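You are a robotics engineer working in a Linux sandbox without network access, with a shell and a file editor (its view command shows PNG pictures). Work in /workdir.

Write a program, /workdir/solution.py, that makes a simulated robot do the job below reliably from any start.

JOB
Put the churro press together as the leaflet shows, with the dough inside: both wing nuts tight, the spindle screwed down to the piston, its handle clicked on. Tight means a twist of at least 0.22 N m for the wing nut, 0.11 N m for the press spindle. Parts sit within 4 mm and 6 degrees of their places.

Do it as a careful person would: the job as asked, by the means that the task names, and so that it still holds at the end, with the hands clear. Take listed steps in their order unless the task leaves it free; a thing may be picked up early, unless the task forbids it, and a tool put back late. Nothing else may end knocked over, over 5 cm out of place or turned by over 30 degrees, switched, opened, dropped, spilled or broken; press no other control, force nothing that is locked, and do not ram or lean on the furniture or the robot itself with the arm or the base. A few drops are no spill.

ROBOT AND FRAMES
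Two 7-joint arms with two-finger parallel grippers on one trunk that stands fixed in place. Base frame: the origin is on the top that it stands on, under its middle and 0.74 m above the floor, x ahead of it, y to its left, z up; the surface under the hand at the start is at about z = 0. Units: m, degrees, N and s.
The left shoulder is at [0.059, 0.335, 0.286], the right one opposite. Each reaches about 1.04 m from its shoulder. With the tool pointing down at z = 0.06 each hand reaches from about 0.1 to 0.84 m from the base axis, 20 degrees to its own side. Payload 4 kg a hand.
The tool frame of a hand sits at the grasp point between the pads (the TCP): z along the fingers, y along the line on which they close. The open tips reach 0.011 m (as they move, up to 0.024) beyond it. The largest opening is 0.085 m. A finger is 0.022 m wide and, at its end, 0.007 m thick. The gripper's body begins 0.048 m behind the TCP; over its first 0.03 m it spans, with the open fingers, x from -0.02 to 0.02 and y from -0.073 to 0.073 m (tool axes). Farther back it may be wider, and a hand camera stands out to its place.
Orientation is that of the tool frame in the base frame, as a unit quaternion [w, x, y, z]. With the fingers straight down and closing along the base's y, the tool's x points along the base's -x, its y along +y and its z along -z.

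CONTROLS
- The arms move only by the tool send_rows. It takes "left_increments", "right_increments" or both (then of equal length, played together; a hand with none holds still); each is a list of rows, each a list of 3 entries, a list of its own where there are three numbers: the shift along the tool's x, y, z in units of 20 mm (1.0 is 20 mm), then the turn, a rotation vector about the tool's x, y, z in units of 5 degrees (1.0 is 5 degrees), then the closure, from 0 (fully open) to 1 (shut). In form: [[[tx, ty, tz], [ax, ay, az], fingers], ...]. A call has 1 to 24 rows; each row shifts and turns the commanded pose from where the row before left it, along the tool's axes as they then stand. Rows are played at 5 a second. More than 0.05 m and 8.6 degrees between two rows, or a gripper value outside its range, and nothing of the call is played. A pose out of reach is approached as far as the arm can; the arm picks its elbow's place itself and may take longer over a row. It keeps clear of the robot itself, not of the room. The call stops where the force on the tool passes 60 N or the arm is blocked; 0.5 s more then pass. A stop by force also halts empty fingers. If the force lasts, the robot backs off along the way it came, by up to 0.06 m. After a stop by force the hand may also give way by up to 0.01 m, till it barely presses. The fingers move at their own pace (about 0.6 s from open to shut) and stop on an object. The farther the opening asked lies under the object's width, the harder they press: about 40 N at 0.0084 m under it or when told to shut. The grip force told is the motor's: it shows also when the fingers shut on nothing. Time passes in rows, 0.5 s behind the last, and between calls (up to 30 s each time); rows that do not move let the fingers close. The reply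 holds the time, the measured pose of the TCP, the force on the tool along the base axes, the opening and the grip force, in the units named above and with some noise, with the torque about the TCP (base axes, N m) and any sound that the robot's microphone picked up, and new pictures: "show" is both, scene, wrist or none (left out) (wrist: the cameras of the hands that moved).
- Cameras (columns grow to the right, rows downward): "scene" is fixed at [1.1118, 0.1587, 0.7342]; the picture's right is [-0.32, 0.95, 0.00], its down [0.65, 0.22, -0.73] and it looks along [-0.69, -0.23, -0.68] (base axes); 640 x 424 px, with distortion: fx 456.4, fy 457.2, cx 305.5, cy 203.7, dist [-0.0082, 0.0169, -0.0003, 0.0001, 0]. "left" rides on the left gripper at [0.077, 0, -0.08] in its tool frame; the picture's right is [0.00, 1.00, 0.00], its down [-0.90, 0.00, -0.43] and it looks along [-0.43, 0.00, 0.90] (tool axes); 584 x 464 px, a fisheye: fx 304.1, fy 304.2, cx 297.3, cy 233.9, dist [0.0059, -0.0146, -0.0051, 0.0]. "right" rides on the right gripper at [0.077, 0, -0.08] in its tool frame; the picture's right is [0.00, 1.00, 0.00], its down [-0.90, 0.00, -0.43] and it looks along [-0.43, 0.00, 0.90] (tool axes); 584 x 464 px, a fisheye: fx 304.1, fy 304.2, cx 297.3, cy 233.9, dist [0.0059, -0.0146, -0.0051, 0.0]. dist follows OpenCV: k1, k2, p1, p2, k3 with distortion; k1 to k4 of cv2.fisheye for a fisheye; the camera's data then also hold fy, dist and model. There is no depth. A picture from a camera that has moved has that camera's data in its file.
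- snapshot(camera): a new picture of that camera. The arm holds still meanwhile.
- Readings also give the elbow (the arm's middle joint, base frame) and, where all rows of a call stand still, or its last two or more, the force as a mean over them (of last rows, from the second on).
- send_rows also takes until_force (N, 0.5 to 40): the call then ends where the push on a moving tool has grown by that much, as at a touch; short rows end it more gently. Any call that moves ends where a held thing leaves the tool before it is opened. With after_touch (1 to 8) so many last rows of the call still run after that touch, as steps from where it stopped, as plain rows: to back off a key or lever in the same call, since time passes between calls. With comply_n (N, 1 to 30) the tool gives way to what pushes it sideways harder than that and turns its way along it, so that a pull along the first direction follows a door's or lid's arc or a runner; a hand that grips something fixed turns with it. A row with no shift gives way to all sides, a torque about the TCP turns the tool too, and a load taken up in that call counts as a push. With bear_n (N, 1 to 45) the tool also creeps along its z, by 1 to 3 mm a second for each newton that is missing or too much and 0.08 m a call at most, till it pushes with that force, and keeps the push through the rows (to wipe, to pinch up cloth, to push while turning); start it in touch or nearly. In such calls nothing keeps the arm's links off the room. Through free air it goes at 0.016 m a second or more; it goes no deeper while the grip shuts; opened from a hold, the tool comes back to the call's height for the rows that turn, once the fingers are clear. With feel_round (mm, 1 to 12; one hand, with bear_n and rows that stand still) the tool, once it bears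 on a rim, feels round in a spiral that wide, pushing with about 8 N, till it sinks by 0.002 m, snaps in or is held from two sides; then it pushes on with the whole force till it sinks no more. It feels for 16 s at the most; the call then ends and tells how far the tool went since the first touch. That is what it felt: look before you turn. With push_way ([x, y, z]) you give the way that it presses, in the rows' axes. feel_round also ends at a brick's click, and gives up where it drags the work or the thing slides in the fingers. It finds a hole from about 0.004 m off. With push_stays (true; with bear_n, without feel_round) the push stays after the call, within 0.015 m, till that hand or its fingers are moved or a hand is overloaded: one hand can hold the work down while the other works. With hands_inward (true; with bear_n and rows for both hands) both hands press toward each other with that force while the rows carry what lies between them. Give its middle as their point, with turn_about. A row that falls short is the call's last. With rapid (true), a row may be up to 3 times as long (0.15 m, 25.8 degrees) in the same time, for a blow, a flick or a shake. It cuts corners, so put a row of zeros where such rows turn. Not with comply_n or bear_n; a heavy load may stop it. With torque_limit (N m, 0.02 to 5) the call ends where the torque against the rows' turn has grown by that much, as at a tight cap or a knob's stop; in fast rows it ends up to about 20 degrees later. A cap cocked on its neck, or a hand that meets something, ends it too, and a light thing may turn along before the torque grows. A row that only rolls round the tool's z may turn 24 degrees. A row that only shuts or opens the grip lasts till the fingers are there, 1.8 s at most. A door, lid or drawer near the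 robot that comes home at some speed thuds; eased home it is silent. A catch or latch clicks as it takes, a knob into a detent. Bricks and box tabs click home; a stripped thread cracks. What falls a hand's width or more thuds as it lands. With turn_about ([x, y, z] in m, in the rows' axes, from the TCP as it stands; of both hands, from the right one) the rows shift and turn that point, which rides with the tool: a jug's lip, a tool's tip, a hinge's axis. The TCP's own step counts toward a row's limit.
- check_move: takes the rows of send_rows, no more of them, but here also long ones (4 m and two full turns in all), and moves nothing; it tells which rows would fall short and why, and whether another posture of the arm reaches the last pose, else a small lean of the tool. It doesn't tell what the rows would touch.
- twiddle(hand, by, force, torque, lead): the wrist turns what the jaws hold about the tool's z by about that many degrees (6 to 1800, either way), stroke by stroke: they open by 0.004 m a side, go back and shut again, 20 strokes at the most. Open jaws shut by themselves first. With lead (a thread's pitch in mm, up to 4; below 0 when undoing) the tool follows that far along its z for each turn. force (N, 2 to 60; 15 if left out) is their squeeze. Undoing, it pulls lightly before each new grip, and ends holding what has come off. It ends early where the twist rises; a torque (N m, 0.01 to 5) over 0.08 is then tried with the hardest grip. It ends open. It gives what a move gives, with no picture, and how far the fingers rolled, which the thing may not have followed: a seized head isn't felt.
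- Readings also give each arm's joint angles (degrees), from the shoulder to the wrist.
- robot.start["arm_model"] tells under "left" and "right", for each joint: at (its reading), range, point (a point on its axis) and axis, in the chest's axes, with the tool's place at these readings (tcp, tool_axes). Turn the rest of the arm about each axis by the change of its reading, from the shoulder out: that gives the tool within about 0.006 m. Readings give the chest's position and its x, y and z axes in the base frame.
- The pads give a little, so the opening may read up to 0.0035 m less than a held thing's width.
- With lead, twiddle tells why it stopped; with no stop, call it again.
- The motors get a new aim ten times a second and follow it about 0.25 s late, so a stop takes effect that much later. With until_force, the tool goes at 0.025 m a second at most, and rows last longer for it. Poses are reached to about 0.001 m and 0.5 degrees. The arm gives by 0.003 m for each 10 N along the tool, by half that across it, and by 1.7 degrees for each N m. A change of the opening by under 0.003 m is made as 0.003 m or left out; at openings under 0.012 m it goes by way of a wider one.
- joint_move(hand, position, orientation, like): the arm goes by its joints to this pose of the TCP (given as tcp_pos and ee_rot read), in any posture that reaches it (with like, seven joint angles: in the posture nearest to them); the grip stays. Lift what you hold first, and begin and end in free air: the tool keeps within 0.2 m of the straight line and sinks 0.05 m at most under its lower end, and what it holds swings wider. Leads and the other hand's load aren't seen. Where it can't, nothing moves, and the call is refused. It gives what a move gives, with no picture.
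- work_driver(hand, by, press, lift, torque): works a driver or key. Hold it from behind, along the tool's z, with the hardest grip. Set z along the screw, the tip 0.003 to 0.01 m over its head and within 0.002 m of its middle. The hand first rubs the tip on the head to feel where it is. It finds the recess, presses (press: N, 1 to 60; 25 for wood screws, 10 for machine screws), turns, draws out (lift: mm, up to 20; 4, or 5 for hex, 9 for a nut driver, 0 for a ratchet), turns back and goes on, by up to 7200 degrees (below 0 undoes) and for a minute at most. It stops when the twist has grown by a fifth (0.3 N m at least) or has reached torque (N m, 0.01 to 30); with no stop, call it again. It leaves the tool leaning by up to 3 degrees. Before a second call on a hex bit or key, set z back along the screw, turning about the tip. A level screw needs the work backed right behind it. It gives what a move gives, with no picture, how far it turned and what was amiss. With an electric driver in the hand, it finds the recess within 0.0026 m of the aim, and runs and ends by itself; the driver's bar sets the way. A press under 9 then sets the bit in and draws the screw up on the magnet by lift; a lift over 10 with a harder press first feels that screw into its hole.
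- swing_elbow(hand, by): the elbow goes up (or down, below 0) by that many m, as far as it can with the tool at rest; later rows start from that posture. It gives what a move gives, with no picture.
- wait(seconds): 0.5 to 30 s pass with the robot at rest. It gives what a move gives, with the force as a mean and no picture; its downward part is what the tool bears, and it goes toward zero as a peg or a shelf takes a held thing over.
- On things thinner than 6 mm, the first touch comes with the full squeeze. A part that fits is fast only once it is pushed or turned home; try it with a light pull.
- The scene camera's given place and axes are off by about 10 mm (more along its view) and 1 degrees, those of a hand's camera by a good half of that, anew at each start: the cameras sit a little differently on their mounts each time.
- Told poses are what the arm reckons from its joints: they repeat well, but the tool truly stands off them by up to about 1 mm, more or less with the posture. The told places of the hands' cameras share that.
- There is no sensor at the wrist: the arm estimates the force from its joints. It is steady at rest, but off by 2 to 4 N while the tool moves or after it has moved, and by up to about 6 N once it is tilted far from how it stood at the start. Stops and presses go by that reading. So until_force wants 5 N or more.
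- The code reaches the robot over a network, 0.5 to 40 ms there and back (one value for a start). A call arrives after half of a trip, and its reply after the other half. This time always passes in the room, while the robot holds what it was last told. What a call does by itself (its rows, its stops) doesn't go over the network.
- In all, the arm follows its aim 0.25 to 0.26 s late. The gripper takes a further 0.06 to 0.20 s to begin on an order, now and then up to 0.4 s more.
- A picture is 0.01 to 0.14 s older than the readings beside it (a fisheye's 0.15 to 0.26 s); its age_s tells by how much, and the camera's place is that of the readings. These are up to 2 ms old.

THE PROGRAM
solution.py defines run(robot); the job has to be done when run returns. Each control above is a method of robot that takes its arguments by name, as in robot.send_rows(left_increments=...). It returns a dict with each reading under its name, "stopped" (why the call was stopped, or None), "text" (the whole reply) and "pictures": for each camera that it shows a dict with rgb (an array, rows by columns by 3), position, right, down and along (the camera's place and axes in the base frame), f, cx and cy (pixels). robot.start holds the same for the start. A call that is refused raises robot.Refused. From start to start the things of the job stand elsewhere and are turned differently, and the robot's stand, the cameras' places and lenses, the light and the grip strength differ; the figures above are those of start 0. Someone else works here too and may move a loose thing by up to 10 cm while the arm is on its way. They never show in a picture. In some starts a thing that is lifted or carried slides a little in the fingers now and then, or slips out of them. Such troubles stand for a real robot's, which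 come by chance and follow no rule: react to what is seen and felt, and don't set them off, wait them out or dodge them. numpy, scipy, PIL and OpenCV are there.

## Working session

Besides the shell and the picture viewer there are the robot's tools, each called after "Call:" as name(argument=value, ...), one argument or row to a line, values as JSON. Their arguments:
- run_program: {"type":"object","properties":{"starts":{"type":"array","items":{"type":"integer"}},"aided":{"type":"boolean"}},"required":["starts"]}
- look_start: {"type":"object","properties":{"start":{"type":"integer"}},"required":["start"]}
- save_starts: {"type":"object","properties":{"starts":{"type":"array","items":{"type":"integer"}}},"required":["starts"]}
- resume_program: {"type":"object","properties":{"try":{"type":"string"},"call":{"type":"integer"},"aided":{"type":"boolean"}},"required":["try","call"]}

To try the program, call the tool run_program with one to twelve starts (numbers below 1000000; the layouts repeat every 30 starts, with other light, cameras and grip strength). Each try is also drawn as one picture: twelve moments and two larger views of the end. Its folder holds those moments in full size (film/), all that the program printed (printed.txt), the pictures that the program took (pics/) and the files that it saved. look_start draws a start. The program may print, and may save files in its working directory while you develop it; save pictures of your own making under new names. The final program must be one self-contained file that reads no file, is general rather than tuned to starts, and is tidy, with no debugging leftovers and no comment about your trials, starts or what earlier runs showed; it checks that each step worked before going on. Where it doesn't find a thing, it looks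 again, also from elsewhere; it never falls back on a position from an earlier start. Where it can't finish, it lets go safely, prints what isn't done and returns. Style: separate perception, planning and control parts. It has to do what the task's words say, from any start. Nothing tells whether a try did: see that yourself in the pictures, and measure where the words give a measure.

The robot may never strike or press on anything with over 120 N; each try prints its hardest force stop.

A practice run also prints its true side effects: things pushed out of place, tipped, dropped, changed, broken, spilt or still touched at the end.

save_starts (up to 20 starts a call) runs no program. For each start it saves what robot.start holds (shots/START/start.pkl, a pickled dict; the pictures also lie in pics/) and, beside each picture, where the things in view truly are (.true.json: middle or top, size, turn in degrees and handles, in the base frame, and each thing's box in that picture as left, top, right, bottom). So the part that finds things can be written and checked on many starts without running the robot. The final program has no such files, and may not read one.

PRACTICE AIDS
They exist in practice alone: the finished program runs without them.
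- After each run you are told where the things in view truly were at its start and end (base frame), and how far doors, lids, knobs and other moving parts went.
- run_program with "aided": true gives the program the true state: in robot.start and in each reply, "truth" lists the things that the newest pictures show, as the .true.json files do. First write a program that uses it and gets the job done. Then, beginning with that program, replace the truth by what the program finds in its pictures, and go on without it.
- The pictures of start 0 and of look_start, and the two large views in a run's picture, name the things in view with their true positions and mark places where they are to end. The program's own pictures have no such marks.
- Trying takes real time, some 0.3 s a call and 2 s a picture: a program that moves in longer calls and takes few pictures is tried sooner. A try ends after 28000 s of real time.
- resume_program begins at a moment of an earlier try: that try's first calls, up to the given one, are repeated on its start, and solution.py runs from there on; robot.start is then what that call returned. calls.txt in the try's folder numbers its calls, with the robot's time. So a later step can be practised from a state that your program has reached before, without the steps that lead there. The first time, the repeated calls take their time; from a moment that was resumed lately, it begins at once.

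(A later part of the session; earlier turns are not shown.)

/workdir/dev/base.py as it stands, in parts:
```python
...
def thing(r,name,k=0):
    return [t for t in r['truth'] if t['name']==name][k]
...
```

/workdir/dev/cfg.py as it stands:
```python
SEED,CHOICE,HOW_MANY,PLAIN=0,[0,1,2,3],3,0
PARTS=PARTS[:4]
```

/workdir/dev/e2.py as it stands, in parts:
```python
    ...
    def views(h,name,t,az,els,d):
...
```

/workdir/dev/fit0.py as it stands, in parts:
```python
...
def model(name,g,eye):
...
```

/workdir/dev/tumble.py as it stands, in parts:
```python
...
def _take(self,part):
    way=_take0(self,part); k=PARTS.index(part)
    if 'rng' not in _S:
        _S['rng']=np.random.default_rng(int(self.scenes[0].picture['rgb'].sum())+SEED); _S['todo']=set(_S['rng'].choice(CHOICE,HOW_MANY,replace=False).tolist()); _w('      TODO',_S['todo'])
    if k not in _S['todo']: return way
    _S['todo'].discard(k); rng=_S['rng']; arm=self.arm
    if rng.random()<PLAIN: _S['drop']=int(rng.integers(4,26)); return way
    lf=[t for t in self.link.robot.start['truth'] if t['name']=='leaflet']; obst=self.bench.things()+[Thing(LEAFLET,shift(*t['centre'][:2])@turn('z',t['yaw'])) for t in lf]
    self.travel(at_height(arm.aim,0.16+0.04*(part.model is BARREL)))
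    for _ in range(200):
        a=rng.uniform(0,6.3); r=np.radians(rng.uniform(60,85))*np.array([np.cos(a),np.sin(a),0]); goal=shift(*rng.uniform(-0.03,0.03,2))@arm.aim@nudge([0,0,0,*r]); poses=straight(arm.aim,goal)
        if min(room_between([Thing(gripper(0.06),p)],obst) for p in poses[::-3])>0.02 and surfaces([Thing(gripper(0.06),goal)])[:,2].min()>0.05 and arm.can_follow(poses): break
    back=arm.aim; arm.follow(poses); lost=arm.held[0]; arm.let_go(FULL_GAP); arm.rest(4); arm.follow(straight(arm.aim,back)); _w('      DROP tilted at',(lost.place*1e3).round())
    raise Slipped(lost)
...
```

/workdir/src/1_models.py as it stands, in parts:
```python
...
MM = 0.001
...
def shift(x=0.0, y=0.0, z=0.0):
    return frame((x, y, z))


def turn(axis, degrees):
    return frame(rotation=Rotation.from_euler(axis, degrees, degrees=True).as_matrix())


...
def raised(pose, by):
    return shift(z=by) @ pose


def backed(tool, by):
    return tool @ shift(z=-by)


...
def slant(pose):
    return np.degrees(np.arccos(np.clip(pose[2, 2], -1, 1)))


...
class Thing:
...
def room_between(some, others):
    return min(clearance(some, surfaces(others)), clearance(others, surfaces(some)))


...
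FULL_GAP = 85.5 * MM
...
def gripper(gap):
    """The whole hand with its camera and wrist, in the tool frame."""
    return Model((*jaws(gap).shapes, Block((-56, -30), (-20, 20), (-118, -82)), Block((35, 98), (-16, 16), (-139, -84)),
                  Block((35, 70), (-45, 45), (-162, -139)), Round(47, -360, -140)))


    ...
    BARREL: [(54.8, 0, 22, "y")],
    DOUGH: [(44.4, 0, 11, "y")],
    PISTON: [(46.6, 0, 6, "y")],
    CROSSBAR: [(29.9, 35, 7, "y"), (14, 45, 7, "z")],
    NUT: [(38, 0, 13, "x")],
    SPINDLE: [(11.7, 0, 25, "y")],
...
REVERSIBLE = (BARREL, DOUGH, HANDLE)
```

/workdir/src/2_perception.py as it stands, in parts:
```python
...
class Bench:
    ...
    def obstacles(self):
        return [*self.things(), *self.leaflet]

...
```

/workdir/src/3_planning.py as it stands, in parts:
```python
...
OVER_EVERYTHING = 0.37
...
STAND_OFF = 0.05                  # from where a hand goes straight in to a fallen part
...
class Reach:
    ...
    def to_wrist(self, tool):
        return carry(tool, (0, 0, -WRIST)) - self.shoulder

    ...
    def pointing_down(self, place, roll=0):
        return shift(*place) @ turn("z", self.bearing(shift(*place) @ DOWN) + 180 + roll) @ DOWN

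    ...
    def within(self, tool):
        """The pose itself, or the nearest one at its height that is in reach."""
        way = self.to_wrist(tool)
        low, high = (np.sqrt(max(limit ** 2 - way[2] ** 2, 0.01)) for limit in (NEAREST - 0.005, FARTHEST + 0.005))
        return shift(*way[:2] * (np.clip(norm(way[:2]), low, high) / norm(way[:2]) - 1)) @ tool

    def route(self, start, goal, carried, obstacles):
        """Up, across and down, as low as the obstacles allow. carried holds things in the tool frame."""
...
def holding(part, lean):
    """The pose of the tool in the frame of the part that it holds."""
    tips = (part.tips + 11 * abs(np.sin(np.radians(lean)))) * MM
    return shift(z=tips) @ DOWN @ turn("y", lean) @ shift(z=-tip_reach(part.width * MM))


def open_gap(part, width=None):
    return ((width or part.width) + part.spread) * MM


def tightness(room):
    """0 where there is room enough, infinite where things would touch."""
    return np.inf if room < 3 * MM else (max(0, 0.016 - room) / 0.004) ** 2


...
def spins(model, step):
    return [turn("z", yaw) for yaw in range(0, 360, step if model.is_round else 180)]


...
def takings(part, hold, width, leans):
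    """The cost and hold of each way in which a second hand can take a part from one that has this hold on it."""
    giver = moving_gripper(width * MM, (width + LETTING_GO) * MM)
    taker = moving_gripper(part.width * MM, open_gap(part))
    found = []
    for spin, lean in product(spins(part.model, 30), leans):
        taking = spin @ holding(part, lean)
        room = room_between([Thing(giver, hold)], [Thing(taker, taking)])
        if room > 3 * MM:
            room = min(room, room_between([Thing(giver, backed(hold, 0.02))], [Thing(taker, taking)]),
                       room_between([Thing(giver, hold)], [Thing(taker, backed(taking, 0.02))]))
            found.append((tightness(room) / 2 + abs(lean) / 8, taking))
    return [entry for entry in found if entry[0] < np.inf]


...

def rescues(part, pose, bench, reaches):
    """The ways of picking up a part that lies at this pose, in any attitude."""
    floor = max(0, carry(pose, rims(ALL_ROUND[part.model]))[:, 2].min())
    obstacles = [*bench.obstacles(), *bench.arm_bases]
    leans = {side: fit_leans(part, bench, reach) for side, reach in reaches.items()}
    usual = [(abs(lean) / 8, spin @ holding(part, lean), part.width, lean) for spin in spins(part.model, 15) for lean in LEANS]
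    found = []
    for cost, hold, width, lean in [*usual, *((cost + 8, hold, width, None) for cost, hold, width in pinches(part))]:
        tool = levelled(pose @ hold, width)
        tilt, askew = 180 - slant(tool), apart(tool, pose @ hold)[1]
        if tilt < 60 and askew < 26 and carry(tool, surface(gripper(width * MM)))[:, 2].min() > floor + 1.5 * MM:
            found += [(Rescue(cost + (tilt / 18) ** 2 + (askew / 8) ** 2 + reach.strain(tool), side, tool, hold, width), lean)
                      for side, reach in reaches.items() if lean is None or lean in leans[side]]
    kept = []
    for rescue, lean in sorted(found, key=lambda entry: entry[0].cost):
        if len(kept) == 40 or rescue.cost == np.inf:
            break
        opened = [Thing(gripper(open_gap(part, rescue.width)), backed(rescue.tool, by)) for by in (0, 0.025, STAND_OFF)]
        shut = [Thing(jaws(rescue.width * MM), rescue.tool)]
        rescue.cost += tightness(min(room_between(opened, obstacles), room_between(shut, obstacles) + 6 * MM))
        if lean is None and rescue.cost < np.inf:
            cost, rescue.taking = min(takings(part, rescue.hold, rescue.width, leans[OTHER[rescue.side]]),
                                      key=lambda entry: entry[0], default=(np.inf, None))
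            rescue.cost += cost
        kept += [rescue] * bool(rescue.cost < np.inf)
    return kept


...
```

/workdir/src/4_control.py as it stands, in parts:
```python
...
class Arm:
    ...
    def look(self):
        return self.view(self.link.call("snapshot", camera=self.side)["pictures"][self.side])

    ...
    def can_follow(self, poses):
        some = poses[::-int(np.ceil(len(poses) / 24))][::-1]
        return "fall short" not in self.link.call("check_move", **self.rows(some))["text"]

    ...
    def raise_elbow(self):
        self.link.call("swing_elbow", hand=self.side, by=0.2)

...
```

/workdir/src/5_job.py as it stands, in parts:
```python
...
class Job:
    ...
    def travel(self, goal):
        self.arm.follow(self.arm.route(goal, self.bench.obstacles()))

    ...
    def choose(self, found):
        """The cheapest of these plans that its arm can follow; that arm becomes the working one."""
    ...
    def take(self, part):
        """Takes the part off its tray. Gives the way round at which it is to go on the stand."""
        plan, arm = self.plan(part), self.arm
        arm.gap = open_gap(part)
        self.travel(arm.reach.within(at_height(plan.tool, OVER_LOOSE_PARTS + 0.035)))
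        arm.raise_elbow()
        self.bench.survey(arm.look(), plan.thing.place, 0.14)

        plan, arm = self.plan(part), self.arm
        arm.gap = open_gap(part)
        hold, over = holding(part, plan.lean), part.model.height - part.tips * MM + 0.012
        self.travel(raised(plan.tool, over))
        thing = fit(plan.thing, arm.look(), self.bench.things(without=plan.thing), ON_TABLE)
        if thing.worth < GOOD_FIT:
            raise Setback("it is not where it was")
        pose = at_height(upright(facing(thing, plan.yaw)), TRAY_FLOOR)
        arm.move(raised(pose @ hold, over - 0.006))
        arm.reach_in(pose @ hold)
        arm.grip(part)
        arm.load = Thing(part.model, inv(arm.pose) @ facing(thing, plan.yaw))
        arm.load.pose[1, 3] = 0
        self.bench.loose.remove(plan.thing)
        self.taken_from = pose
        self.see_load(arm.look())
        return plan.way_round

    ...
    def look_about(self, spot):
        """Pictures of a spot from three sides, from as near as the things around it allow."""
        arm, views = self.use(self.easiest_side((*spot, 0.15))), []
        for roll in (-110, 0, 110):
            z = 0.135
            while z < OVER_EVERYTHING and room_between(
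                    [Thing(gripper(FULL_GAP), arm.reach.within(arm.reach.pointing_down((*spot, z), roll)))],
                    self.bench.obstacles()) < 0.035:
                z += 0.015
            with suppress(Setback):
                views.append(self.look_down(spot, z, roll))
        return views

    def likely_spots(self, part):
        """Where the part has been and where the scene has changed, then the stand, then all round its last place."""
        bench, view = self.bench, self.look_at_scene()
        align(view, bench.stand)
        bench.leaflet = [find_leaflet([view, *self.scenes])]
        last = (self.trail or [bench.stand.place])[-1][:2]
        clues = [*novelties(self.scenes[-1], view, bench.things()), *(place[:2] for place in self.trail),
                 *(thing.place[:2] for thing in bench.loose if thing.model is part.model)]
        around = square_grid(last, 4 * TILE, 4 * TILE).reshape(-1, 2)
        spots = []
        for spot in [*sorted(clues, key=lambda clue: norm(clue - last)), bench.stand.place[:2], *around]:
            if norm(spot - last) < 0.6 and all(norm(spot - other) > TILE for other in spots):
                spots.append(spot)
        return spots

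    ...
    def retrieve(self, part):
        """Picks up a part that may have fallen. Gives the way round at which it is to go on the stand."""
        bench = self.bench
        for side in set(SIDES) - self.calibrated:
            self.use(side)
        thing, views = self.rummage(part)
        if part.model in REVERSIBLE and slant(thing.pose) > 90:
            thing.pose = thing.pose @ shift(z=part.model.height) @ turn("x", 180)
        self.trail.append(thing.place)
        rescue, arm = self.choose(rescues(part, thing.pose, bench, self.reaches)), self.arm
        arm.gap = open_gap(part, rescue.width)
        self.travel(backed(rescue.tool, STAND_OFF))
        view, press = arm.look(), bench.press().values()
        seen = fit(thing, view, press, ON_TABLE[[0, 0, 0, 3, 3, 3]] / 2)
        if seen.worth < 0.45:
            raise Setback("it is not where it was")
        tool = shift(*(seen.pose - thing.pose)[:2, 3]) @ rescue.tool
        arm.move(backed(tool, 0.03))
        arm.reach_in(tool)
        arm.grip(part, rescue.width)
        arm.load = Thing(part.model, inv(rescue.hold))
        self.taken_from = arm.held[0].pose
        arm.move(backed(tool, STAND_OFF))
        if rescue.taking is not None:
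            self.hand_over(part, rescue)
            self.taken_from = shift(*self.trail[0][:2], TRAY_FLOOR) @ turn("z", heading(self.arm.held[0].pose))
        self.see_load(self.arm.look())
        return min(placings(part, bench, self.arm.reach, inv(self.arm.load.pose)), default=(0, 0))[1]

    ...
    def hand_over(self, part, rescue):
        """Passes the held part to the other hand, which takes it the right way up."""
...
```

Call:
run_program(
  starts=[3,8,24,29],
  aided=true,
)

```text
start 3: the program ran to its end; ended at 389 s after 212 calls; force stops 0; side effects: none; picture: runs/030_start3/film.png
truly, at the start (base frame, m): churro press stand middle [0.541, 0.035, 0.103], turned 96.0 degrees; star nozzle middle [0.6, -0.17, 0.014], turned 90.0 degrees; press barrel middle [0.45, -0.285, 0.048], turned 90.0 degrees; churro dough plug middle [0.6, -0.285, 0.027], turned 90.0 degrees; press piston middle [0.45, -0.17, 0.028], turned 90.0 degrees; press crossbar middle [0.54, 0.256, 0.011], turned 88.0 degrees; wing nut middle [0.624, 0.219, 0.014], turned 88.0 degrees; wing nut middle [0.627, 0.319, 0.014], turned 88.0 degrees; press spindle middle [0.453, 0.354, 0.04], turned 88.0 degrees; press handle middle [0.455, 0.244, 0.014], turned 88.0 degrees; churro press tray middle [0.525, -0.23, 0.006], turned 90.0 degrees; churro press tray middle [0.531, 0.281, 0.013], turned 88.0 degrees; leaflet middle [0.226, -0.044, 0.133], turned 90.0 degrees
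truly, at the end (base frame, m): churro press stand middle [0.541, 0.035, 0.103], turned 96.0 degrees; press barrel middle [0.542, 0.036, 0.111], turned 38.0 degrees; press piston middle [0.543, 0.035, 0.152], turned 51.0 degrees; press crossbar middle [0.54, 0.256, 0.011], turned 88.0 degrees; wing nut middle [0.624, 0.219, 0.014], turned 88.0 degrees; wing nut middle [0.627, 0.319, 0.014], turned 88.0 degrees; press spindle middle [0.453, 0.354, 0.04], turned 88.0 degrees; press handle middle [0.455, 0.244, 0.014], turned 88.0 degrees; salad spinner lid middle [0.355, 0.805, 0.255], turned to -0.0 degrees (shut 0.0, open 105.0); salad spinner crank middle [0.35, 0.859, 0.306], turned to -0.0 degrees (shut 0.0, open 360.0); salad spinner basket middle [0.35, 0.805, 0.169], turned to -0.0 degrees (shut 0.0, open 360.0); salad spinner middle [0.341, 0.805, 0.187], turned 90.0 degrees
truly, parts that move: salad spinner lid turns from 0 (shut) to 105 (open) degrees: -0 at the start, -0 to -0 on the way, -0 at the end; salad spinner crank turns from 0 (shut) to 360 (open) degrees: -0 at the start, -0 to -0 on the way, -0 at the end; salad spinner basket turns from 0 (shut) to 360 (open) degrees: -0 at the start, -0 to -0 on the way, -0 at the end
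nozzle: done
barrel: it slipped out of the fingers
barrel: done
dough: it slipped out of the fingers
dough: done
piston: it slipped out of the fingers
piston: done

start 8: the program ran to its end; ended at 533 s after 283 calls; force stops 0; side effects: cp barrel was dropped, not set down; cp die was dropped, not set down; cp dough was dropped, not set down; picture: runs/030_start8/film.png
truly, at the start (base frame, m): churro press stand middle [0.464, 0.072, 0.103], turned 55.0 degrees; star nozzle middle [0.615, -0.05, 0.014], turned 135.0 degrees; press barrel middle [0.59, -0.237, 0.048], turned 135.0 degrees; churro dough plug middle [0.696, -0.131, 0.027], turned 135.0 degrees; press piston middle [0.509, -0.156, 0.028], turned 135.0 degrees; press crossbar middle [0.294, 0.234, 0.011], turned 133.0 degrees; wing nut middle [0.38, 0.265, 0.014], turned 133.0 degrees; wing nut middle [0.312, 0.339, 0.014], turned 133.0 degrees; press spindle middle [0.163, 0.243, 0.04], turned 133.0 degrees; press handle middle [0.241, 0.165, 0.014], turned 133.0 degrees; leaflet middle [0.278, -0.256, 0.133], turned 138.0 degrees; churro press tray middle [0.269, 0.245, 0.013], turned 133.0 degrees; churro press tray middle [0.605, -0.145, 0.006], turned 135.0 degrees
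truly, at the end (base frame, m): churro press stand middle [0.464, 0.072, 0.103], turned 55.0 degrees; press barrel middle [0.463, 0.072, 0.111], turned -161.0 degrees; churro dough plug middle [0.463, 0.071, 0.106], turned -100.0 degrees; press piston middle [0.464, 0.072, 0.152], turned 115.0 degrees; press crossbar middle [0.294, 0.234, 0.011], turned 133.0 degrees; wing nut middle [0.38, 0.265, 0.014], turned 133.0 degrees; wing nut middle [0.312, 0.339, 0.014], turned 133.0 degrees; press spindle middle [0.163, 0.243, 0.04], turned 133.0 degrees; press handle middle [0.241, 0.165, 0.014], turned 133.0 degrees; burger press plunger middle [-0.021, 0.643, 0.302], slid to -0.0 (shut 0.0, open 0.085); leaflet middle [0.278, -0.256, 0.133], turned 138.0 degrees
truly, parts that move: burger press plunger slides from 0 (shut) to 85 (open) mm: -0 at the start, -0 to -0 on the way, -0 at the end
nozzle: it slipped out of the fingers
nozzle: done
barrel: it slipped out of the fingers
barrel: done
dough: it slipped out of the fingers
dough: the fingers feel nothing
dough: done
piston: done

start 24: the program ran to its end; ended at 565 s after 285 calls; force stops 0; side effects: none; picture: runs/030_start24/film.png
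truly, at the start (base frame, m): churro press stand middle [0.481, -0.023, 0.103], turned 43.0 degrees; star nozzle middle [0.375, -0.191, 0.014], turned 45.0 degrees; press barrel middle [0.187, -0.166, 0.048], turned 45.0 degrees; churro dough plug middle [0.293, -0.272, 0.027], turned 45.0 degrees; press piston middle [0.269, -0.085, 0.028], turned 45.0 degrees; press crossbar middle [0.647, 0.155, 0.011], turned 40.0 degrees; wing nut middle [0.675, 0.067, 0.014], turned 40.0 degrees; wing nut middle [0.751, 0.132, 0.014], turned 40.0 degrees; press spindle middle [0.661, 0.285, 0.04], turned 40.0 degrees; press handle middle [0.58, 0.21, 0.014], turned 40.0 degrees; leaflet middle [0.253, 0.22, 0.133], turned 46.0 degrees; churro press tray middle [0.279, -0.18, 0.006], turned 45.0 degrees; churro press tray middle [0.659, 0.178, 0.013], turned 40.0 degrees
truly, at the end (base frame, m): churro press stand middle [0.481, -0.023, 0.103], turned 43.0 degrees; star nozzle middle [0.481, -0.024, 0.073], turned 88.0 degrees; press barrel middle [0.482, -0.023, 0.111], turned 72.0 degrees; churro dough plug middle [0.483, -0.024, 0.106], turned 45.0 degrees; press piston middle [0.482, -0.023, 0.152], turned -58.0 degrees; press crossbar middle [0.647, 0.155, 0.011], turned 40.0 degrees; wing nut middle [0.675, 0.067, 0.014], turned 40.0 degrees; wing nut middle [0.751, 0.132, 0.014], turned 40.0 degrees; press spindle middle [0.661, 0.285, 0.04], turned 40.0 degrees; press handle middle [0.58, 0.21, 0.014], turned 40.0 degrees; leaflet middle [0.253, 0.22, 0.133], turned 46.0 degrees
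nozzle: stopped in row 10 (left hand): the arm was blocked (upper arm on something outside); the commanded pose is now the measured one
nozzle: done
barrel: done
dough: it slipped out of the fingers
dough: done
piston: it slipped out of the fingers
piston: done

start 29: the program ran to its end; ended at 761 s after 320 calls; force stops 0; side effects: none; picture: runs/030_start29/film.png
truly, at the start (base frame, m): churro press stand middle [0.525, 0.025, 0.103], turned 90.0 degrees; star nozzle middle [0.6, -0.17, 0.014], turned 90.0 degrees; press barrel middle [0.45, -0.285, 0.048], turned 90.0 degrees; churro dough plug middle [0.6, -0.285, 0.027], turned 90.0 degrees; press piston middle [0.45, -0.17, 0.028], turned 90.0 degrees; press crossbar middle [0.559, 0.254, 0.011], turned 85.0 degrees; wing nut middle [0.641, 0.212, 0.014], turned 85.0 degrees; wing nut middle [0.65, 0.311, 0.014], turned 85.0 degrees; press spindle middle [0.478, 0.357, 0.04], turned 85.0 degrees; press handle middle [0.473, 0.247, 0.014], turned 85.0 degrees; churro press tray middle [0.552, 0.28, 0.013], turned 85.0 degrees; leaflet middle [0.205, -0.05, 0.133], turned 83.0 degrees; churro press tray middle [0.525, -0.23, 0.006], turned 90.0 degrees
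truly, at the end (base frame, m): churro press stand middle [0.525, 0.025, 0.103], turned 90.0 degrees; star nozzle middle [0.525, 0.025, 0.073], turned -150.0 degrees; press barrel middle [0.524, 0.025, 0.111], turned 18.0 degrees; press piston middle [0.525, 0.025, 0.152], turned 33.0 degrees; press crossbar middle [0.559, 0.254, 0.011], turned 85.0 degrees; wing nut middle [0.641, 0.212, 0.014], turned 85.0 degrees; wing nut middle [0.65, 0.311, 0.014], turned 85.0 degrees; press spindle middle [0.478, 0.357, 0.04], turned 85.0 degrees; press handle middle [0.473, 0.247, 0.014], turned 85.0 degrees; salad spinner lid middle [0.355, 0.805, 0.255], turned to -0.0 degrees (shut 0.0, open 105.0); salad spinner crank middle [0.35, 0.859, 0.306], turned to -0.0 degrees (shut 0.0, open 360.0); salad spinner basket middle [0.35, 0.805, 0.169], turned to -0.0 degrees (shut 0.0, open 360.0); salad spinner middle [0.341, 0.805, 0.187], turned 90.0 degrees; measuring jug middle [0.133, 0.836, 0.195], turned 110.0 degrees
truly, parts that move: salad spinner basket turns from 0 (shut) to 360 (open) degrees: -0 at the start, -0 to -0 on the way, -0 at the end; salad spinner lid turns from 0 (shut) to 105 (open) degrees: -0 at the start, -0 to -0 on the way, -0 at the end; salad spinner crank turns from 0 (shut) to 360 (open) degrees: -0 at the start, -0 to -0 on the way, -0 at the end
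nozzle: it slipped out of the fingers
nozzle: done
barrel: it slipped out of the fingers
barrel: neither hand gets at it
barrel: done
dough: done
piston: it slipped out of the fingers
piston: done
```

```bash
cd /workdir; cat > dev/rl.sh <<'E'
#!/bin/sh
# the recovery lines of runs
for r in "$@"; do echo "== $r"; grep -E "DROP|SPOTS|SEARCH|PINCHED|PLAN.* w[0-9]|>>>>|Traceback|Error|real |fall short|blocked|hand_over.*(grip|lower)|retrieve.*(grip|lower|see_load)|fit .*retrieve" $r/log.txt | sed -E 's/^ +//; s/J7 .* F/F/; s/np.float64//g' | cut -c1-${W:-210}; done
E
chmod +x dev/rl.sh; dev/rl.sh runs/030_start3 runs/030_start8
```

```text
== runs/030_start3
>>>> nozzle: done
50 check_move right right hand would fall short: row 9 (row 9: joint 6 at its end (1 is at the shoulder); short by 0.002 m and 4.0 degrees; no clear posture reaches the l
DROP tilted at [ 377. -192.  174.]
>>>> barrel: it slipped out of the fingers
SPOTS [[377, -192], [384, -234], [306, -198], [357, -291], [450, -285], [411, -318], [543, 35]] leaflet [(array([221., -24.]), 90)] [('s barrel', [0.406, -0.219, 0.048], 0)]
SEARCH 3 views 4 tiles at [ 377. -192.    4.] -> barrel q0.85 at [ 407. -220.   48.] tilt 180 TRUE tilt 0 err [ 1.  -0.5 -0.1] 16s
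PLAN left cost 0.0 of 40 best 0.0 tilt 0 yaw -177 at [ 407. -220.   88.] w54.8 over False
fit fit_part.retrieve barrel q0.90 at[407.0, -218.9, 3.1] h17.8 tilt0.0 moved[0.2, 0.6, -1.6] 
fit retrieve.see_load barrel q0.94 at[407.2, -219.1, 54.8] h17.9 tilt0.2 moved[-0.2, -0.3, -0.1] err[1.1, -0.2] z0.8 yaw0.0 ttilt0
fit retrieve.see_load barrel q0.93 at[407.0, -219.4, 54.7] h17.9 tilt0.1 moved[-0.5, -0.5, -0.2] err[1.0, -0.3] z0.7 yaw0.0 ttilt0
>>>> barrel: done
DROP tilted at [ 610. -244.  134.]
>>>> dough: it slipped out of the fingers
SPOTS [[610, -244], [601, -285], [435, -345], [375, -333], [543, 35], [470, -384], [470, -244]] leaflet [(array([221., -24.]), 90)] [('ugh plug', [0.618, -0.266, 0.027], 0)]
SEARCH 3 views 4 tiles at [ 610. -244.    4.] -> dough q0.94 at [ 618. -267.   25.] tilt 1 TRUE tilt 0 err [ 0.3 -0.7 -2. ] 12s
PLAN right cost 0.0 of 40 best 0.0 tilt 0 yaw -109 at [ 618. -267.   56.] w44.4 over False
fit fit_part.retrieve dough q0.96 at[618.3, -267.0, 1.6] h160.8 tilt0.5 moved[-0.3, 0.4, -1.0] 
fit retrieve.see_load dough q0.74 at[618.8, -267.9, 52.8] h160.8 tilt0.3 moved[-0.4, -0.2, -0.0] err[0.8, -1.0] z-1.2 yaw0.0 ttilt0
fit retrieve.see_load dough q0.73 at[618.5, -268.2, 52.3] h160.8 tilt0.3 moved[-0.2, 0.2, -0.6] err[0.6, -1.3] z-1.7 yaw0.0 ttilt0
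>>>> dough: done
DROP tilted at [ 396. -150.  137.]
>>>> piston: it slipped out of the fingers
SPOTS [[396, -150], [450, -170], [495, -204], [468, -258], [375, -336], [435, -345], [504, -567]] leaflet [(array([221., -30.]), 90)] [('s piston', [0.491, -0.214, 0.028], 0)]
SEARCH 3 views 4 tiles at [ 396. -150.    4.] -> None 9s
SEARCH 3 views 4 tiles at [ 450. -170.    4.] -> piston q0.92 at [ 491. -215.   28.] tilt 0 TRUE tilt 0 err [ 0.2 -0.7  0.3] 10s
PLAN left cost 1.2 of 40 best 0.0 tilt 8 yaw 165 at [ 488. -214.   61.] w17.7 over False
fit fit_part.retrieve piston q0.88 at[492.0, -214.3, 5.1] h0.3 tilt0.1 moved[0.8, 0.4, 0.5] 
fit retrieve.see_load piston q0.87 at[484.7, -212.5, 54.4] h0.6 tilt0.3 moved[-0.0, 0.2, -0.2] err[1.8, -0.5] z0.4 yaw0.0 ttilt0
fit retrieve.see_load piston q0.86 at[484.6, -212.5, 53.9] h0.6 tilt0.2 moved[-0.1, 0.2, -0.7] err[1.6, -0.4] z-0.1 yaw0.0 ttilt0
>>>> piston: done
real 911
== runs/030_start8
28 check_move right right hand would fall short: row 4, 5, 6, 7, 8, 9 (row 4: joint 6 at its end (1 is at the shoulder); short by 0.002 m and 8.0 degrees; no clear postur
29 check_move right right hand would fall short: row 3, 4, 5, 6, 7, 8, 9, 10 (row 3: the arm is stretched; short by 0.002 m and 5.0 degrees; no clear posture reaches the 
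30 check_move right right hand would fall short: row 4, 5, 6, 7, 8 (row 4: joint 6 at its end (1 is at the shoulder); short by 0.003 m and 7.0 degrees; no clear posture r
31 check_move right right hand would fall short: row 3, 4, 5, 6, 7, 8 (row 3: joint 6 at its end (1 is at the shoulder); short by 0.001 m and 5.0 degrees; no clear postur
32 check_move right right hand would fall short: row 4, 5, 6, 7, 8, 9, 10, 11 (row 4: joint 6 at its end (1 is at the shoulder); short by 0.002 m and 8.0 degrees; no clea
33 check_move right right hand would fall short: row 3, 4, 5, 6, 7, 8, 9 (row 3: joint 6 at its end (1 is at the shoulder); short by 0.003 m and 5.0 degrees; no clear pos
34 check_move right right hand would fall short: row 4, 5, 6, 7, 8, 9, 10 (row 4: joint 6 at its end (1 is at the shoulder); short by 0.001 m and 4.0 degrees; no clear po
DROP tilted at [616. -14. 143.]
>>>> nozzle: it slipped out of the fingers
SPOTS [[616, -14], [616, -50], [483, 387], [405, 465], [463, 71], [476, -154], [476, -14]] leaflet [(array([ 276., -262.]), 138)] [('r nozzle', [0.619, -0.029, 0.014], 0), ('leaflet', [0.278, -0.256, 0.133], 13
SEARCH 3 views 4 tiles at [616. -14.   4.] -> nozzle q0.86 at [619. -29.  13.] tilt 0 TRUE tilt 0 err [ 0.2 -0.1 -0.6] 15s
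PLAN right cost 0.0 of 38 best 0.0 tilt 0 yaw -90 at [619. -29.  38.] w45.7 over False
fit fit_part.retrieve nozzle q0.84 at[619.4, -29.0, 3.9] h29.7 tilt0.1 moved[0.2, -0.0, -0.0] 
fit retrieve.see_load nozzle q0.89 at[619.2, -29.9, 53.7] h29.7 tilt0.2 moved[0.0, -0.6, -0.1] err[0.2, -0.8] z-0.3 yaw0.0 ttilt0
fit retrieve.see_load nozzle q0.89 at[619.2, -30.1, 53.5] h29.7 tilt0.5 moved[-0.1, -0.8, -0.3] err[0.2, -1.0] z-0.5 yaw0.0 ttilt0
>>>> nozzle: done
DROP tilted at [ 660. -236.  176.]
>>>> barrel: it slipped out of the fingers
SPOTS [[660, -236], [609, -261], [606, -201], [555, -234], [558, -294], [464, 73], [520, -376]] leaflet [(array([ 276., -255.]), 138)] [('s barrel', [0.589, -0.257, 0.032], 90), ('leaflet', [0.278, -0.256, 0.13
SEARCH 3 views 4 tiles at [ 660. -236.    4.] -> barrel q0.90 at [ 589. -257.   32.] tilt 90 TRUE tilt 90 err [-0.2  0.1 -0.2] 15s
PLAN right cost 8.7 of 40 best 8.7 tilt 0 yaw -177 at [ 567. -259.   42.] w54.8 over 90
fit fit_part.retrieve barrel q0.69 at[544.2, -259.4, 30.7] h92.7 tilt89.8 moved[-0.3, -0.8, -0.7] 
PINCHED barrel q0.68 at [449.  -0. 450.] tilt 69 TRUE tilt 110 err [-1.  -1.3 -0.2] moved 1.1 0
PINCHED barrel q0.75 at [449.  -0. 450.] tilt 69 TRUE tilt 110 err [-0.9 -1.3 -0.4] moved 0.2 0
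fit retrieve.see_load barrel q0.79 at[269.4, 510.1, 336.4] h-140.2 tilt0.3 moved[0.4, 0.1, -0.4] err[-1.8, -1.0] z0.4 yaw0.0 ttilt180
fit retrieve.see_load barrel q0.83 at[269.6, 510.1, 336.2] h-140.2 tilt0.5 moved[0.2, 0.3, -0.5] err[-1.7, -1.0] z0.2 yaw0.0 ttilt180
>>>> barrel: done
DROP tilted at [678. -83. 149.]
>>>> dough: it slipped out of the fingers
SPOTS [[678, -83], [697, -131], [675, 0], [531, -285], [408, 174], [463, 71], [538, -223]] leaflet [(array([ 288., -274.]), 138)] [('ugh plug', [0.666, -0.057, 0.026], 90), ('leaflet', [0.278, -0.256, 0.133], 1
SEARCH 3 views 4 tiles at [678. -83.   4.] -> dough q0.80 at [667. -57.  25.] tilt 90 TRUE tilt 90 err [ 0.7  0.3 -1. ] 8s
PLAN right cost 9.5 of 40 best 9.5 tilt 0 yaw -70 at [672. -67.  37.] w44.4 over 90
fit fit_part.retrieve dough q0.67 at[675.1, -79.0, 23.2] h20.5 tilt89.9 moved[0.8, 1.5, -1.3] 
PINCHED dough q0.00 at [451.  -1. 449.] tilt 69 TRUE tilt 180 err [-217.8   59.   422.4] moved 0.0 0
PINCHED dough q0.00 at [451.  -1. 449.] tilt 69 TRUE tilt 180 err [-217.9   59.   422.4] moved 0.0 0
>>>> dough: the fingers feel nothing
SPOTS [[675, -78], [697, -131], [531, -285], [408, 174], [471, 435], [463, 71], [535, -218]] leaflet [(array([ 276., -262.]), 138)] [('ugh plug', [0.669, -0.059, 0.027], 180), ('leaflet', [0.278, -0.256, 0.133]
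SEARCH 3 views 4 tiles at [675. -78.   4.] -> dough q0.74 at [670. -59.  25.] tilt 178 TRUE tilt 180 err [ 0.6 -0.5 -2.4] 10s
PLAN right cost 0.1 of 40 best 0.0 tilt 1 yaw -115 at [669. -60.  55.] w44.4 over False
fit fit_part.retrieve dough q0.72 at[670.0, -60.4, 0.5] h-129.7 tilt1.8 moved[1.0, 0.3, -1.6] 
fit retrieve.see_load dough q0.56 at[669.6, -61.2, 52.2] h-129.8 tilt0.7 moved[-0.1, 1.0, 0.1] err[0.5, -1.4] z-1.8 yaw0.0 ttilt180
fit retrieve.see_load dough q0.61 at[670.0, -60.6, 53.4] h-129.7 tilt0.8 moved[-0.8, 0.9, 1.3] err[1.3, -0.7] z-0.6 yaw0.0 ttilt180
>>>> dough: done
>>>> piston: done
real 1297
```

```bash
cd /workdir; grep -n -A26 "w44.4 over 90" runs/030_start8/log.txt | sed -E 's/J7 [-0-9]+ J3 [-0-9]+ //' | cut -c1-170; grep -B3 "blocked" runs/030_start24/log.txt | cut -c1-230 | head -5; W=170 dev/rl.sh runs/030_start24 runs/030_start29 | grep -v -E "see_load|check_move|SPOTS"
```

```text
285:      PLAN right cost 9.5 of 40 best 9.5 tilt 0 yaw -70 at [672. -67.  37.] w44.4 over 90
286-187 t375 R follow._play.play 8  p[671.1, -66.2, 86.9] y-69 e0.45 F[-1.6, 0.4, -0.1] T-0.04 g68.4/0.0  
287-188 snapshot right retrieve.look
288-      fit fit_part.retrieve dough q0.67 at[675.1, -79.0, 23.2] h20.5 tilt89.9 moved[0.8, 1.5, -1.3] 
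289-189 t376 R follow._play.play 3  p[671.8, -68.3, 67.1] y-69 e0.44 F[-0.4, 0.1, -0.5] T-0.09 g68.0/0.0  
290-190 t378 R lower._play.play 9 until_force=8 p[671.7, -68.0, 36.9] y-69 e0.43 F[-1.9, -1.2, -0.4] T-0.18 g68.4/0.1  
291-191 t379 R set_fingers._play.play 1  p[671.7, -68.0, 36.9] y-69 e0.43 F[-1.6, -1.5, -0.4] T-0.19 g51.2/0.0  
292-192 t380 R set_fingers._play.play 1  p[671.7, -68.0, 36.8] y-69 e0.43 F[-1.7, -1.1, -0.6] T-0.18 g45.2/0.1  
293-193 t382 R set_fingers._play.play 1  p[671.8, -68.1, 37.1] y-69 e0.43 F[-1.8, -1.4, 0.0] T-0.18 g42.8/4.4 stopped in row 1 (right hand): the held thing left the tool;
294-194 t383 R set_fingers._play.play 1  p[671.9, -68.1, 36.5] y-69 e0.43 F[-1.3, -0.7, 0.3] T-0.17 g41.2/0.1 stopped in row 1 (right hand): the held thing left the tool;
295-195 t384 R set_fingers._play.play 1  p[672.0, -68.1, 36.5] y-69 e0.43 F[-1.2, -0.5, 0.3] T-0.17 g41.6/0.8  
296-196 t384 R rest._play.play 2  p[671.9, -68.1, 36.5] y-69 e0.43 F[-0.9, -0.5, 0.3] T-0.17 g41.6/0.8  
297-197 t386 R follow._play.play 4  p[671.8, -67.9, 87.3] y-69 e0.45 F[-0.7, -0.8, -0.8] T-0.15 g41.2/0.0  
298-198 t392 R follow._play.play 24  p[353.9, -416.3, 419.8] y172 e0.71 F[0.0, 0.8, -0.8] T-0.12 g41.2/0.0  
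299-199 t394 R follow._play.play 7  p[269.9, -509.0, 420.5] y140 e0.70 F[-0.4, 0.6, -0.7] T-0.24 g41.2/0.0  
300-200 t400 R hand_over.meet.go_by_joints joint_move  p[450.7, -17.4, 449.6] y-90 e0.69 F[1.6, 0.2, -0.5] T-0.04 g41.2/0.1  
301-201 t404 L hand_over.meet.go_by_joints joint_move  p[358.5, 105.7, 502.7] y139 e0.65 F[-1.4, 0.5, 1.5] T0.11 g84.8/0.0  
302-202 check_move left every row is in reach
303-203 snapshot right hand_over.look
304-204 t405 L follow._play.play 4  p[383.4, 76.8, 487.7] y139 e0.67 F[0.0, 0.5, 0.9] T0.09 g68.0/0.2  
305-205 snapshot left hand_over.look
306-      PINCHED dough q0.00 at [451.  -1. 449.] tilt 69 TRUE tilt 180 err [-217.8   59.   422.4] moved 0.0 0
307-206 t407 L follow._play.play 4  p[404.6, 52.8, 475.5] y139 e0.68 F[-0.8, -1.0, 1.7] T0.35 g68.0/0.0  
308-207 snapshot left hand_over.look
309-      PINCHED dough q0.00 at [451.  -1. 449.] tilt 69 TRUE tilt 180 err [-217.9   59.   422.4] moved 0.0 0
310-208 t410 L follow._play.play 3  p[411.3, 45.4, 472.2] y139 e0.69 F[-0.8, 0.9, 0.6] T0.24 g68.0/0.0  
311-209 t412 L lower._play.play 10 until_force=8 p[432.7, 20.5, 460.2] y139 e0.70 F[-2.3, 0.8, 2.2] T0.29 g68.0/0.1  
      TODO {0, 2, 3}
28 t56 L follow._play.play 6  p[374.0, -188.6, 159.5] y105 J7 8 J3 -17 e0.56 F[0.2, -0.4, -1.7] T0.13 g46.5/42.7  
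29 check_move left every row is in reach
30 t59 L follow._play.play 11  p[378.7, -214.4, 186.7] y93 J7 26 J3 -41 e0.36 F[-0.3, -0.4, -2.0] T-0.03 g46.5/43.0 stopped in row 10 (left hand): the arm was blocked (upper arm on something outside); the commanded pose is now 
>>>> nozzle: stopped in row 10 (left hand): the arm was blocked (upper arm on something outside); the commanded pose is now the measured one
== runs/030_start24
30 t59 L follow._play.play 11  p[378.7, -214.4, 186.7] y93 F[-0.3, -0.4, -2.0] T-0.03 g46.5/43.0 stopped in row 10 (left hand): the arm was blocked (upper arm on somethin
>>>> nozzle: stopped in row 10 (left hand): the arm was blocked (upper arm on something outside); the commanded pose is now the measured one
>>>> nozzle: done
>>>> barrel: done
DROP tilted at [ 334. -344.  146.]
>>>> dough: it slipped out of the fingers
SEARCH 3 views 4 tiles at [ 334. -344.    4.] -> None 8s
SEARCH 3 views 4 tiles at [ 294. -271.    4.] -> dough q0.89 at [ 237. -185.   27.] tilt 92 TRUE tilt 90 err [-1.3 -0.3  0.6] 10s
PLAN left cost 10.6 of 40 best 10.6 tilt 2 yaw -165 at [ 248. -183.   38.] w44.4 over 90
fit fit_part.retrieve dough q0.73 at[258.3, -177.6, 23.1] h103.4 tilt87.9 moved[-0.4, 3.2, -0.5] 
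PINCHED dough q0.66 at [451.  -1. 447.] tilt 63 TRUE tilt 61 err [ 0.2  0.2 -1. ] moved 2.8 5
PINCHED dough q0.62 at [451.  -1. 447.] tilt 62 TRUE tilt 61 err [-0.1  0.4 -1.3] moved 1.1 1
>>>> dough: done
DROP tilted at [ 223. -143.  142.]
>>>> piston: it slipped out of the fingers
SEARCH 3 views 4 tiles at [ 223. -143.    4.] -> None 7s
SEARCH 3 views 4 tiles at [266. -84.   4.] -> None 8s
SEARCH 0 views 4 tiles at [ 126. -234.    4.] -> None 0s
SEARCH 0 views 4 tiles at [  90. -186.    4.] -> None 0s
SEARCH 3 views 4 tiles at [285.  -9.   4.] -> None 9s
SEARCH 3 views 4 tiles at [ 264. -315.    4.] -> piston q0.95 at [ 248. -309.   21.] tilt 112 TRUE tilt 112 err [0.1 1.5 0.2] 12s
PLAN left cost 9.1 of 40 best 9.1 tilt 7 yaw 155 at [ 262. -315.   40.] w46.6 over 105
fit fit_part.retrieve piston q0.96 at[267.3, -317.4, 28.7] h-120.1 tilt112.5 moved[-0.4, -1.1, 1.2] 
PINCHED piston q0.71 at [450.   1. 449.] tilt 62 TRUE tilt 63 err [ 0.  -0.4 -0.8] moved 2.0 3
PINCHED piston q0.79 at [449.   0. 449.] tilt 63 TRUE tilt 63 err [-0.5 -0.6 -0.7] moved 1.1 2
>>>> piston: done
real 1385
== runs/030_start29
DROP tilted at [ 550. -120.  150.]
>>>> nozzle: it slipped out of the fingers
SEARCH 3 views 4 tiles at [ 550. -120.    4.] -> None 13s
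SEARCH 3 views 4 tiles at [ 600. -170.    4.] -> None 13s
SEARCH 3 views 4 tiles at [474. -99.   4.] -> None 10s
SEARCH 3 views 4 tiles at [669. -99.   4.] -> None 11s
SEARCH 3 views 4 tiles at [414. -99.   4.] -> None 11s
SEARCH 3 views 4 tiles at [ 525. -267.    4.] -> nozzle q0.91 at [ 531. -264.   14.] tilt 178 TRUE tilt 180 err [ 0.5  0.2 -0.1] 14s
PLAN right cost 8.1 of 40 best 8.0 tilt 0 yaw -171 at [ 532. -264.   31.] w55.2 over 180
fit fit_part.retrieve nozzle q0.83 at[531.0, -264.4, 22.7] h39.0 tilt178.0 moved[-0.6, -0.1, 0.7] 
PINCHED nozzle q0.84 at [452.  -1. 450.] tilt 91 TRUE tilt 90 err [ 1.6 -1.  -0.4] moved 1.6 1
PINCHED nozzle q0.83 at [451.  -1. 449.] tilt 89 TRUE tilt 90 err [ 1.4 -0.7 -0.5] moved 0.7 2
>>>> nozzle: done
DROP tilted at [ 404. -364.  186.]
>>>> barrel: it slipped out of the fingers
SEARCH 3 views 4 tiles at [ 404. -364.    4.] -> None 12s
SEARCH 3 views 4 tiles at [ 450. -284.    4.] -> None 13s
SEARCH 3 views 4 tiles at [ 372. -276.    4.] -> None 12s
SEARCH 3 views 4 tiles at [ 453. -219.    4.] -> barrel q0.87 at [ 436. -189.   31.] tilt 90 TRUE tilt 90 err [0.5 0.2 0.1] 15s
>>>> barrel: neither hand gets at it
SEARCH 3 views 4 tiles at [ 479. -187.    4.] -> barrel q0.83 at [ 436. -189.   31.] tilt 90 TRUE tilt 90 err [0.6 0.3 0. ] 12s
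PLAN right cost 9.8 of 40 best 9.8 tilt 0 yaw -177 at [ 414. -189.   41.] w54.8 over 90
fit fit_part.retrieve barrel q0.68 at[391.6, -191.3, 30.8] h-87.4 tilt89.5 moved[0.6, -0.0, -0.9] 
PINCHED barrel q0.88 at [449.   1. 451.] tilt 60 TRUE tilt 60 err [0.5 1.2 1. ] moved 1.8 0
PINCHED barrel q0.85 at [450.   1. 451.] tilt 60 TRUE tilt 60 err [0.8 1.1 0.9] moved 0.4 0
>>>> barrel: done
>>>> dough: done
DROP tilted at [ 390. -123.  148.]
>>>> piston: it slipped out of the fingers
SEARCH 3 views 4 tiles at [ 390. -123.    4.] -> None 10s
SEARCH 3 views 4 tiles at [423. -96.   4.] -> piston q0.91 at [ 477. -169.   28.] tilt 0 TRUE tilt 0 err [ 0.8 -0.4  0.3] 9s
PLAN left cost 0.0 of 40 best 0.0 tilt 0 yaw -180 at [ 477. -169.   60.] w17.7 over False
fit fit_part.retrieve piston q0.86 at[476.9, -169.5, 4.1] h-179.6 tilt0.3 moved[-0.3, 0.1, -0.6] 
>>>> piston: done
real 1823
```

```bash
cd /workdir; for r in runs/028_*; do awk '/barrel: done/{f=1} /dough: done/{f=0} f' $r/log.txt | grep -oE " g4[0-9.]+/[0-9.]+" | tail -n +2 | sed 's/.*\///' | tr '\n' ' '; echo; done
python - <<'E'
def sub(s,a,b):
    assert s.count(a)==1,(a,s.count(a))
    return s.replace(a,b)
p='src/1_models.py'; s=open(p).read()
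s=sub(s,'[(44.4, 0, 11, "y")]','[(44.4, 0, 19, "y")]')
s=sub(s,'[(38, 0, 13, "x")]','[(38, 0, 13, "x"), (19, 13, 10, "z"), (18, 17, 10, "z")]')
open(p,'w').write(s)
p='src/3_planning.py'; s=open(p).read()
s=sub(s,'''    for spin, lean in product(spins(part.model, 30), leans):
        taking = spin @ holding(part, lean)
''','''    for spin, lean, aside in product(spins(part.model, 30), leans, (0,) if part.model.is_round else (0, -6, 6)):
        taking = spin @ shift(aside * MM) @ holding(part, lean)
''')
s=sub(s,'tightness(room) / 2 + abs(lean) / 8, taking','tightness(room) / 2 + abs(lean) / 8 + abs(aside) / 2, taking')
s=sub(s,'tilt < 60','tilt < 48')
open(p,'w').write(s)
E
cd dev; export OMP_NUM_THREADS=1 OPENBLAS_NUM_THREADS=1; timeout 570 python m2.py nut dough
```

```text
2.8 2.8 2.4 2.5 2.4 2.5 2.5 
0.0 0.9 1.3 0.5 1.7 1.2 1.1 

2.5 2.0 2.1 2.8 2.3 2.1 2.1 
1.2 1.4 1.8 1.7 1.6 2.1 1.7 1.5 
2.1 1.6 2.0 2.0 2.3 1.4 1.9 
2.2 2.3 1.8 1.7 1.6 1.9 2.1 
1.9 1.7 2.8 1.8 2.1 2.5 1.8 
2.5 2.4 2.8 2.1 2.0 2.2 2.1 
2.8 2.6 2.2 2.2 1.8 1.6 2.3 2.9 
2.6 1.7 1.7 2.2 1.8 2.2 1.7 
0.9 1.0 1.1 1.3 1.0 1.0 0.6 1.3 
 2 1:2   dough    z 25 tilt  90 n40 right cost 10.3 w44.4 tilt 0 askew 7 tipz 15 OVER 90 lean 0 room 9 10s
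11 20:2  dough    z 25 tilt  90 n40 right cost 12.1 w44.4 tilt 15 askew 10 tipz 16 OVER 105 lean 8 room 12 12s
18 24:2  dough    z  3 tilt   0 n40 left cost 0.0 w44.4 tilt 0 askew 0 tipz 34 0s
25 26:2  dough    z 20 tilt  88 n40 left cost 18.1 w44.4 tilt 2 askew 13 tipz 15 OVER 90 lean 0 room 10 10s
43 29:2  dough    z -3 tilt   1 n40 right cost 0.0 w44.4 tilt 1 askew 0 tipz 28 0s
52 3:2   dough    z 20 tilt  89 n40 left cost 9.5 w44.4 tilt 1 askew 1 tipz 10 OVER 90 lean 0 room 9 9s
 5 1:5   nut      z 19 tilt 134 n2 left cost 18.6 w38 tilt 1 askew 0 tipz 7 OVER 135 lean 0 room 7 0s
 6 1:6   nut      z200 tilt   2 n18 left cost 2.0 w16.7 tilt 1 askew 2 tipz 203 9s
14 20:5  nut      z 17 tilt 131 n4 left cost 14.1 w38 tilt 4 askew 1 tipz 5 OVER 135 lean 0 room 7 0s
21 24:5  nut      z200 tilt   3 n18 left cost 3.3 w16.7 tilt 3 askew 1 tipz 202 9s
22 24:6  nut      z  7 tilt  89 n36 right cost 16.7 w18 tilt 4 askew 1 tipz 5 OVER 94 lean 8 room 7 5s
29 26:6  nut      z199 tilt   2 n18 left cost 2.4 w16.7 tilt 1 askew 2 tipz 202 9s
38 28:6  nut      z 23 tilt  94 n0 1s
47 29:6  nut      z 18 tilt 130 n2 left cost 14.1 w38 tilt 5 askew 1 tipz 7 OVER 135 lean 0 room 7 0s
56 3:6   nut      z 11 tilt  91 n3 left cost 28.7 w18 tilt 8 askew 1 tipz 12 OVER 94 lean 16 room 5 1s
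63 8:4   nut      z 14 tilt  15 n7 left cost 10.5 w16.7 tilt 15 askew 0 tipz 17 1s
```

```bash
cd /workdir; python - <<'E'
def sub(s,a,b):
    assert s.count(a)==1,(a,s.count(a))
    return s.replace(a,b)
p='src/5_job.py'; s=open(p).read()
s=sub(s,'''        if part.model in REVERSIBLE and slant(thing.pose) > 90:
            thing.pose = thing.pose @ shift(z=part.model.height) @ turn("x", 180)
''','')
s=sub(s,'''        rescue, arm = self.choose(rescues(part, thing.pose, bench, self.reaches)), self.arm
        arm.gap = open_gap(part, rescue.width)
''','''        rescue = self.choose([rescue for pose in ways_up(part, thing.pose) for rescue in rescues(part, pose, bench, self.reaches)])
        arm = self.arm
        arm.gap = open_gap(part, rescue.width)
        self.travel(arm.reach.within(raised(backed(rescue.tool, STAND_OFF), 0.07)))
        arm.raise_elbow()
''')
a=s.index('        for roll in (-110, 0, 110):'); b=s.index('    def likely_spots')
s=s[:a]+'''        arm.gap, obstacles = FULL_GAP, self.bench.obstacles()
        for roll in (-110, 0, 110):
            tools = (arm.reach.within(arm.reach.pointing_down((*spot, z), roll)) for z in np.arange(0.135, OVER_EVERYTHING, 0.015))
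            tool = next((tool for tool in tools if room_between([Thing(gripper(FULL_GAP), tool)], obstacles) > 0.035), None)
            if tool is not None and arm.can_follow(arm.route(tool, obstacles)):
                self.travel(tool)
                views.append(arm.look())
        return views

'''+s[b:]
open(p,'w').write(s)
p='src/3_planning.py'; s=open(p).read()
s=sub(s,'''def rescues(part''','''def ways_up(part, pose):
    """The pose and, for a part that looks the same upside down, its reverse; but none of these standing on its head."""
    if part.model not in REVERSIBLE:
        return [pose]
    return [way for way in (pose, pose @ shift(z=part.model.height) @ turn("x", 180)) if slant(way) < 120]


def rescues(part''')
open(p,'w').write(s)
p='dev/tumble.py'; s=open(p).read()
s=s.replace("    for _ in range(200):","    arm.raise_elbow()\n    for _ in range(200):").replace("and arm.can_follow(poses)","and norm(arm.reach.to_wrist(goal))<0.58 and arm.can_follow(poses)")
open(p,'w').write(s)
E
echo "SEED,CHOICE,HOW_MANY,PLAIN=1,[4,5,6,7,8],4,0.15" > dev/cfg.py; ./mk.sh fast inject tumble cfg
```

```text
2132 solution.py
```

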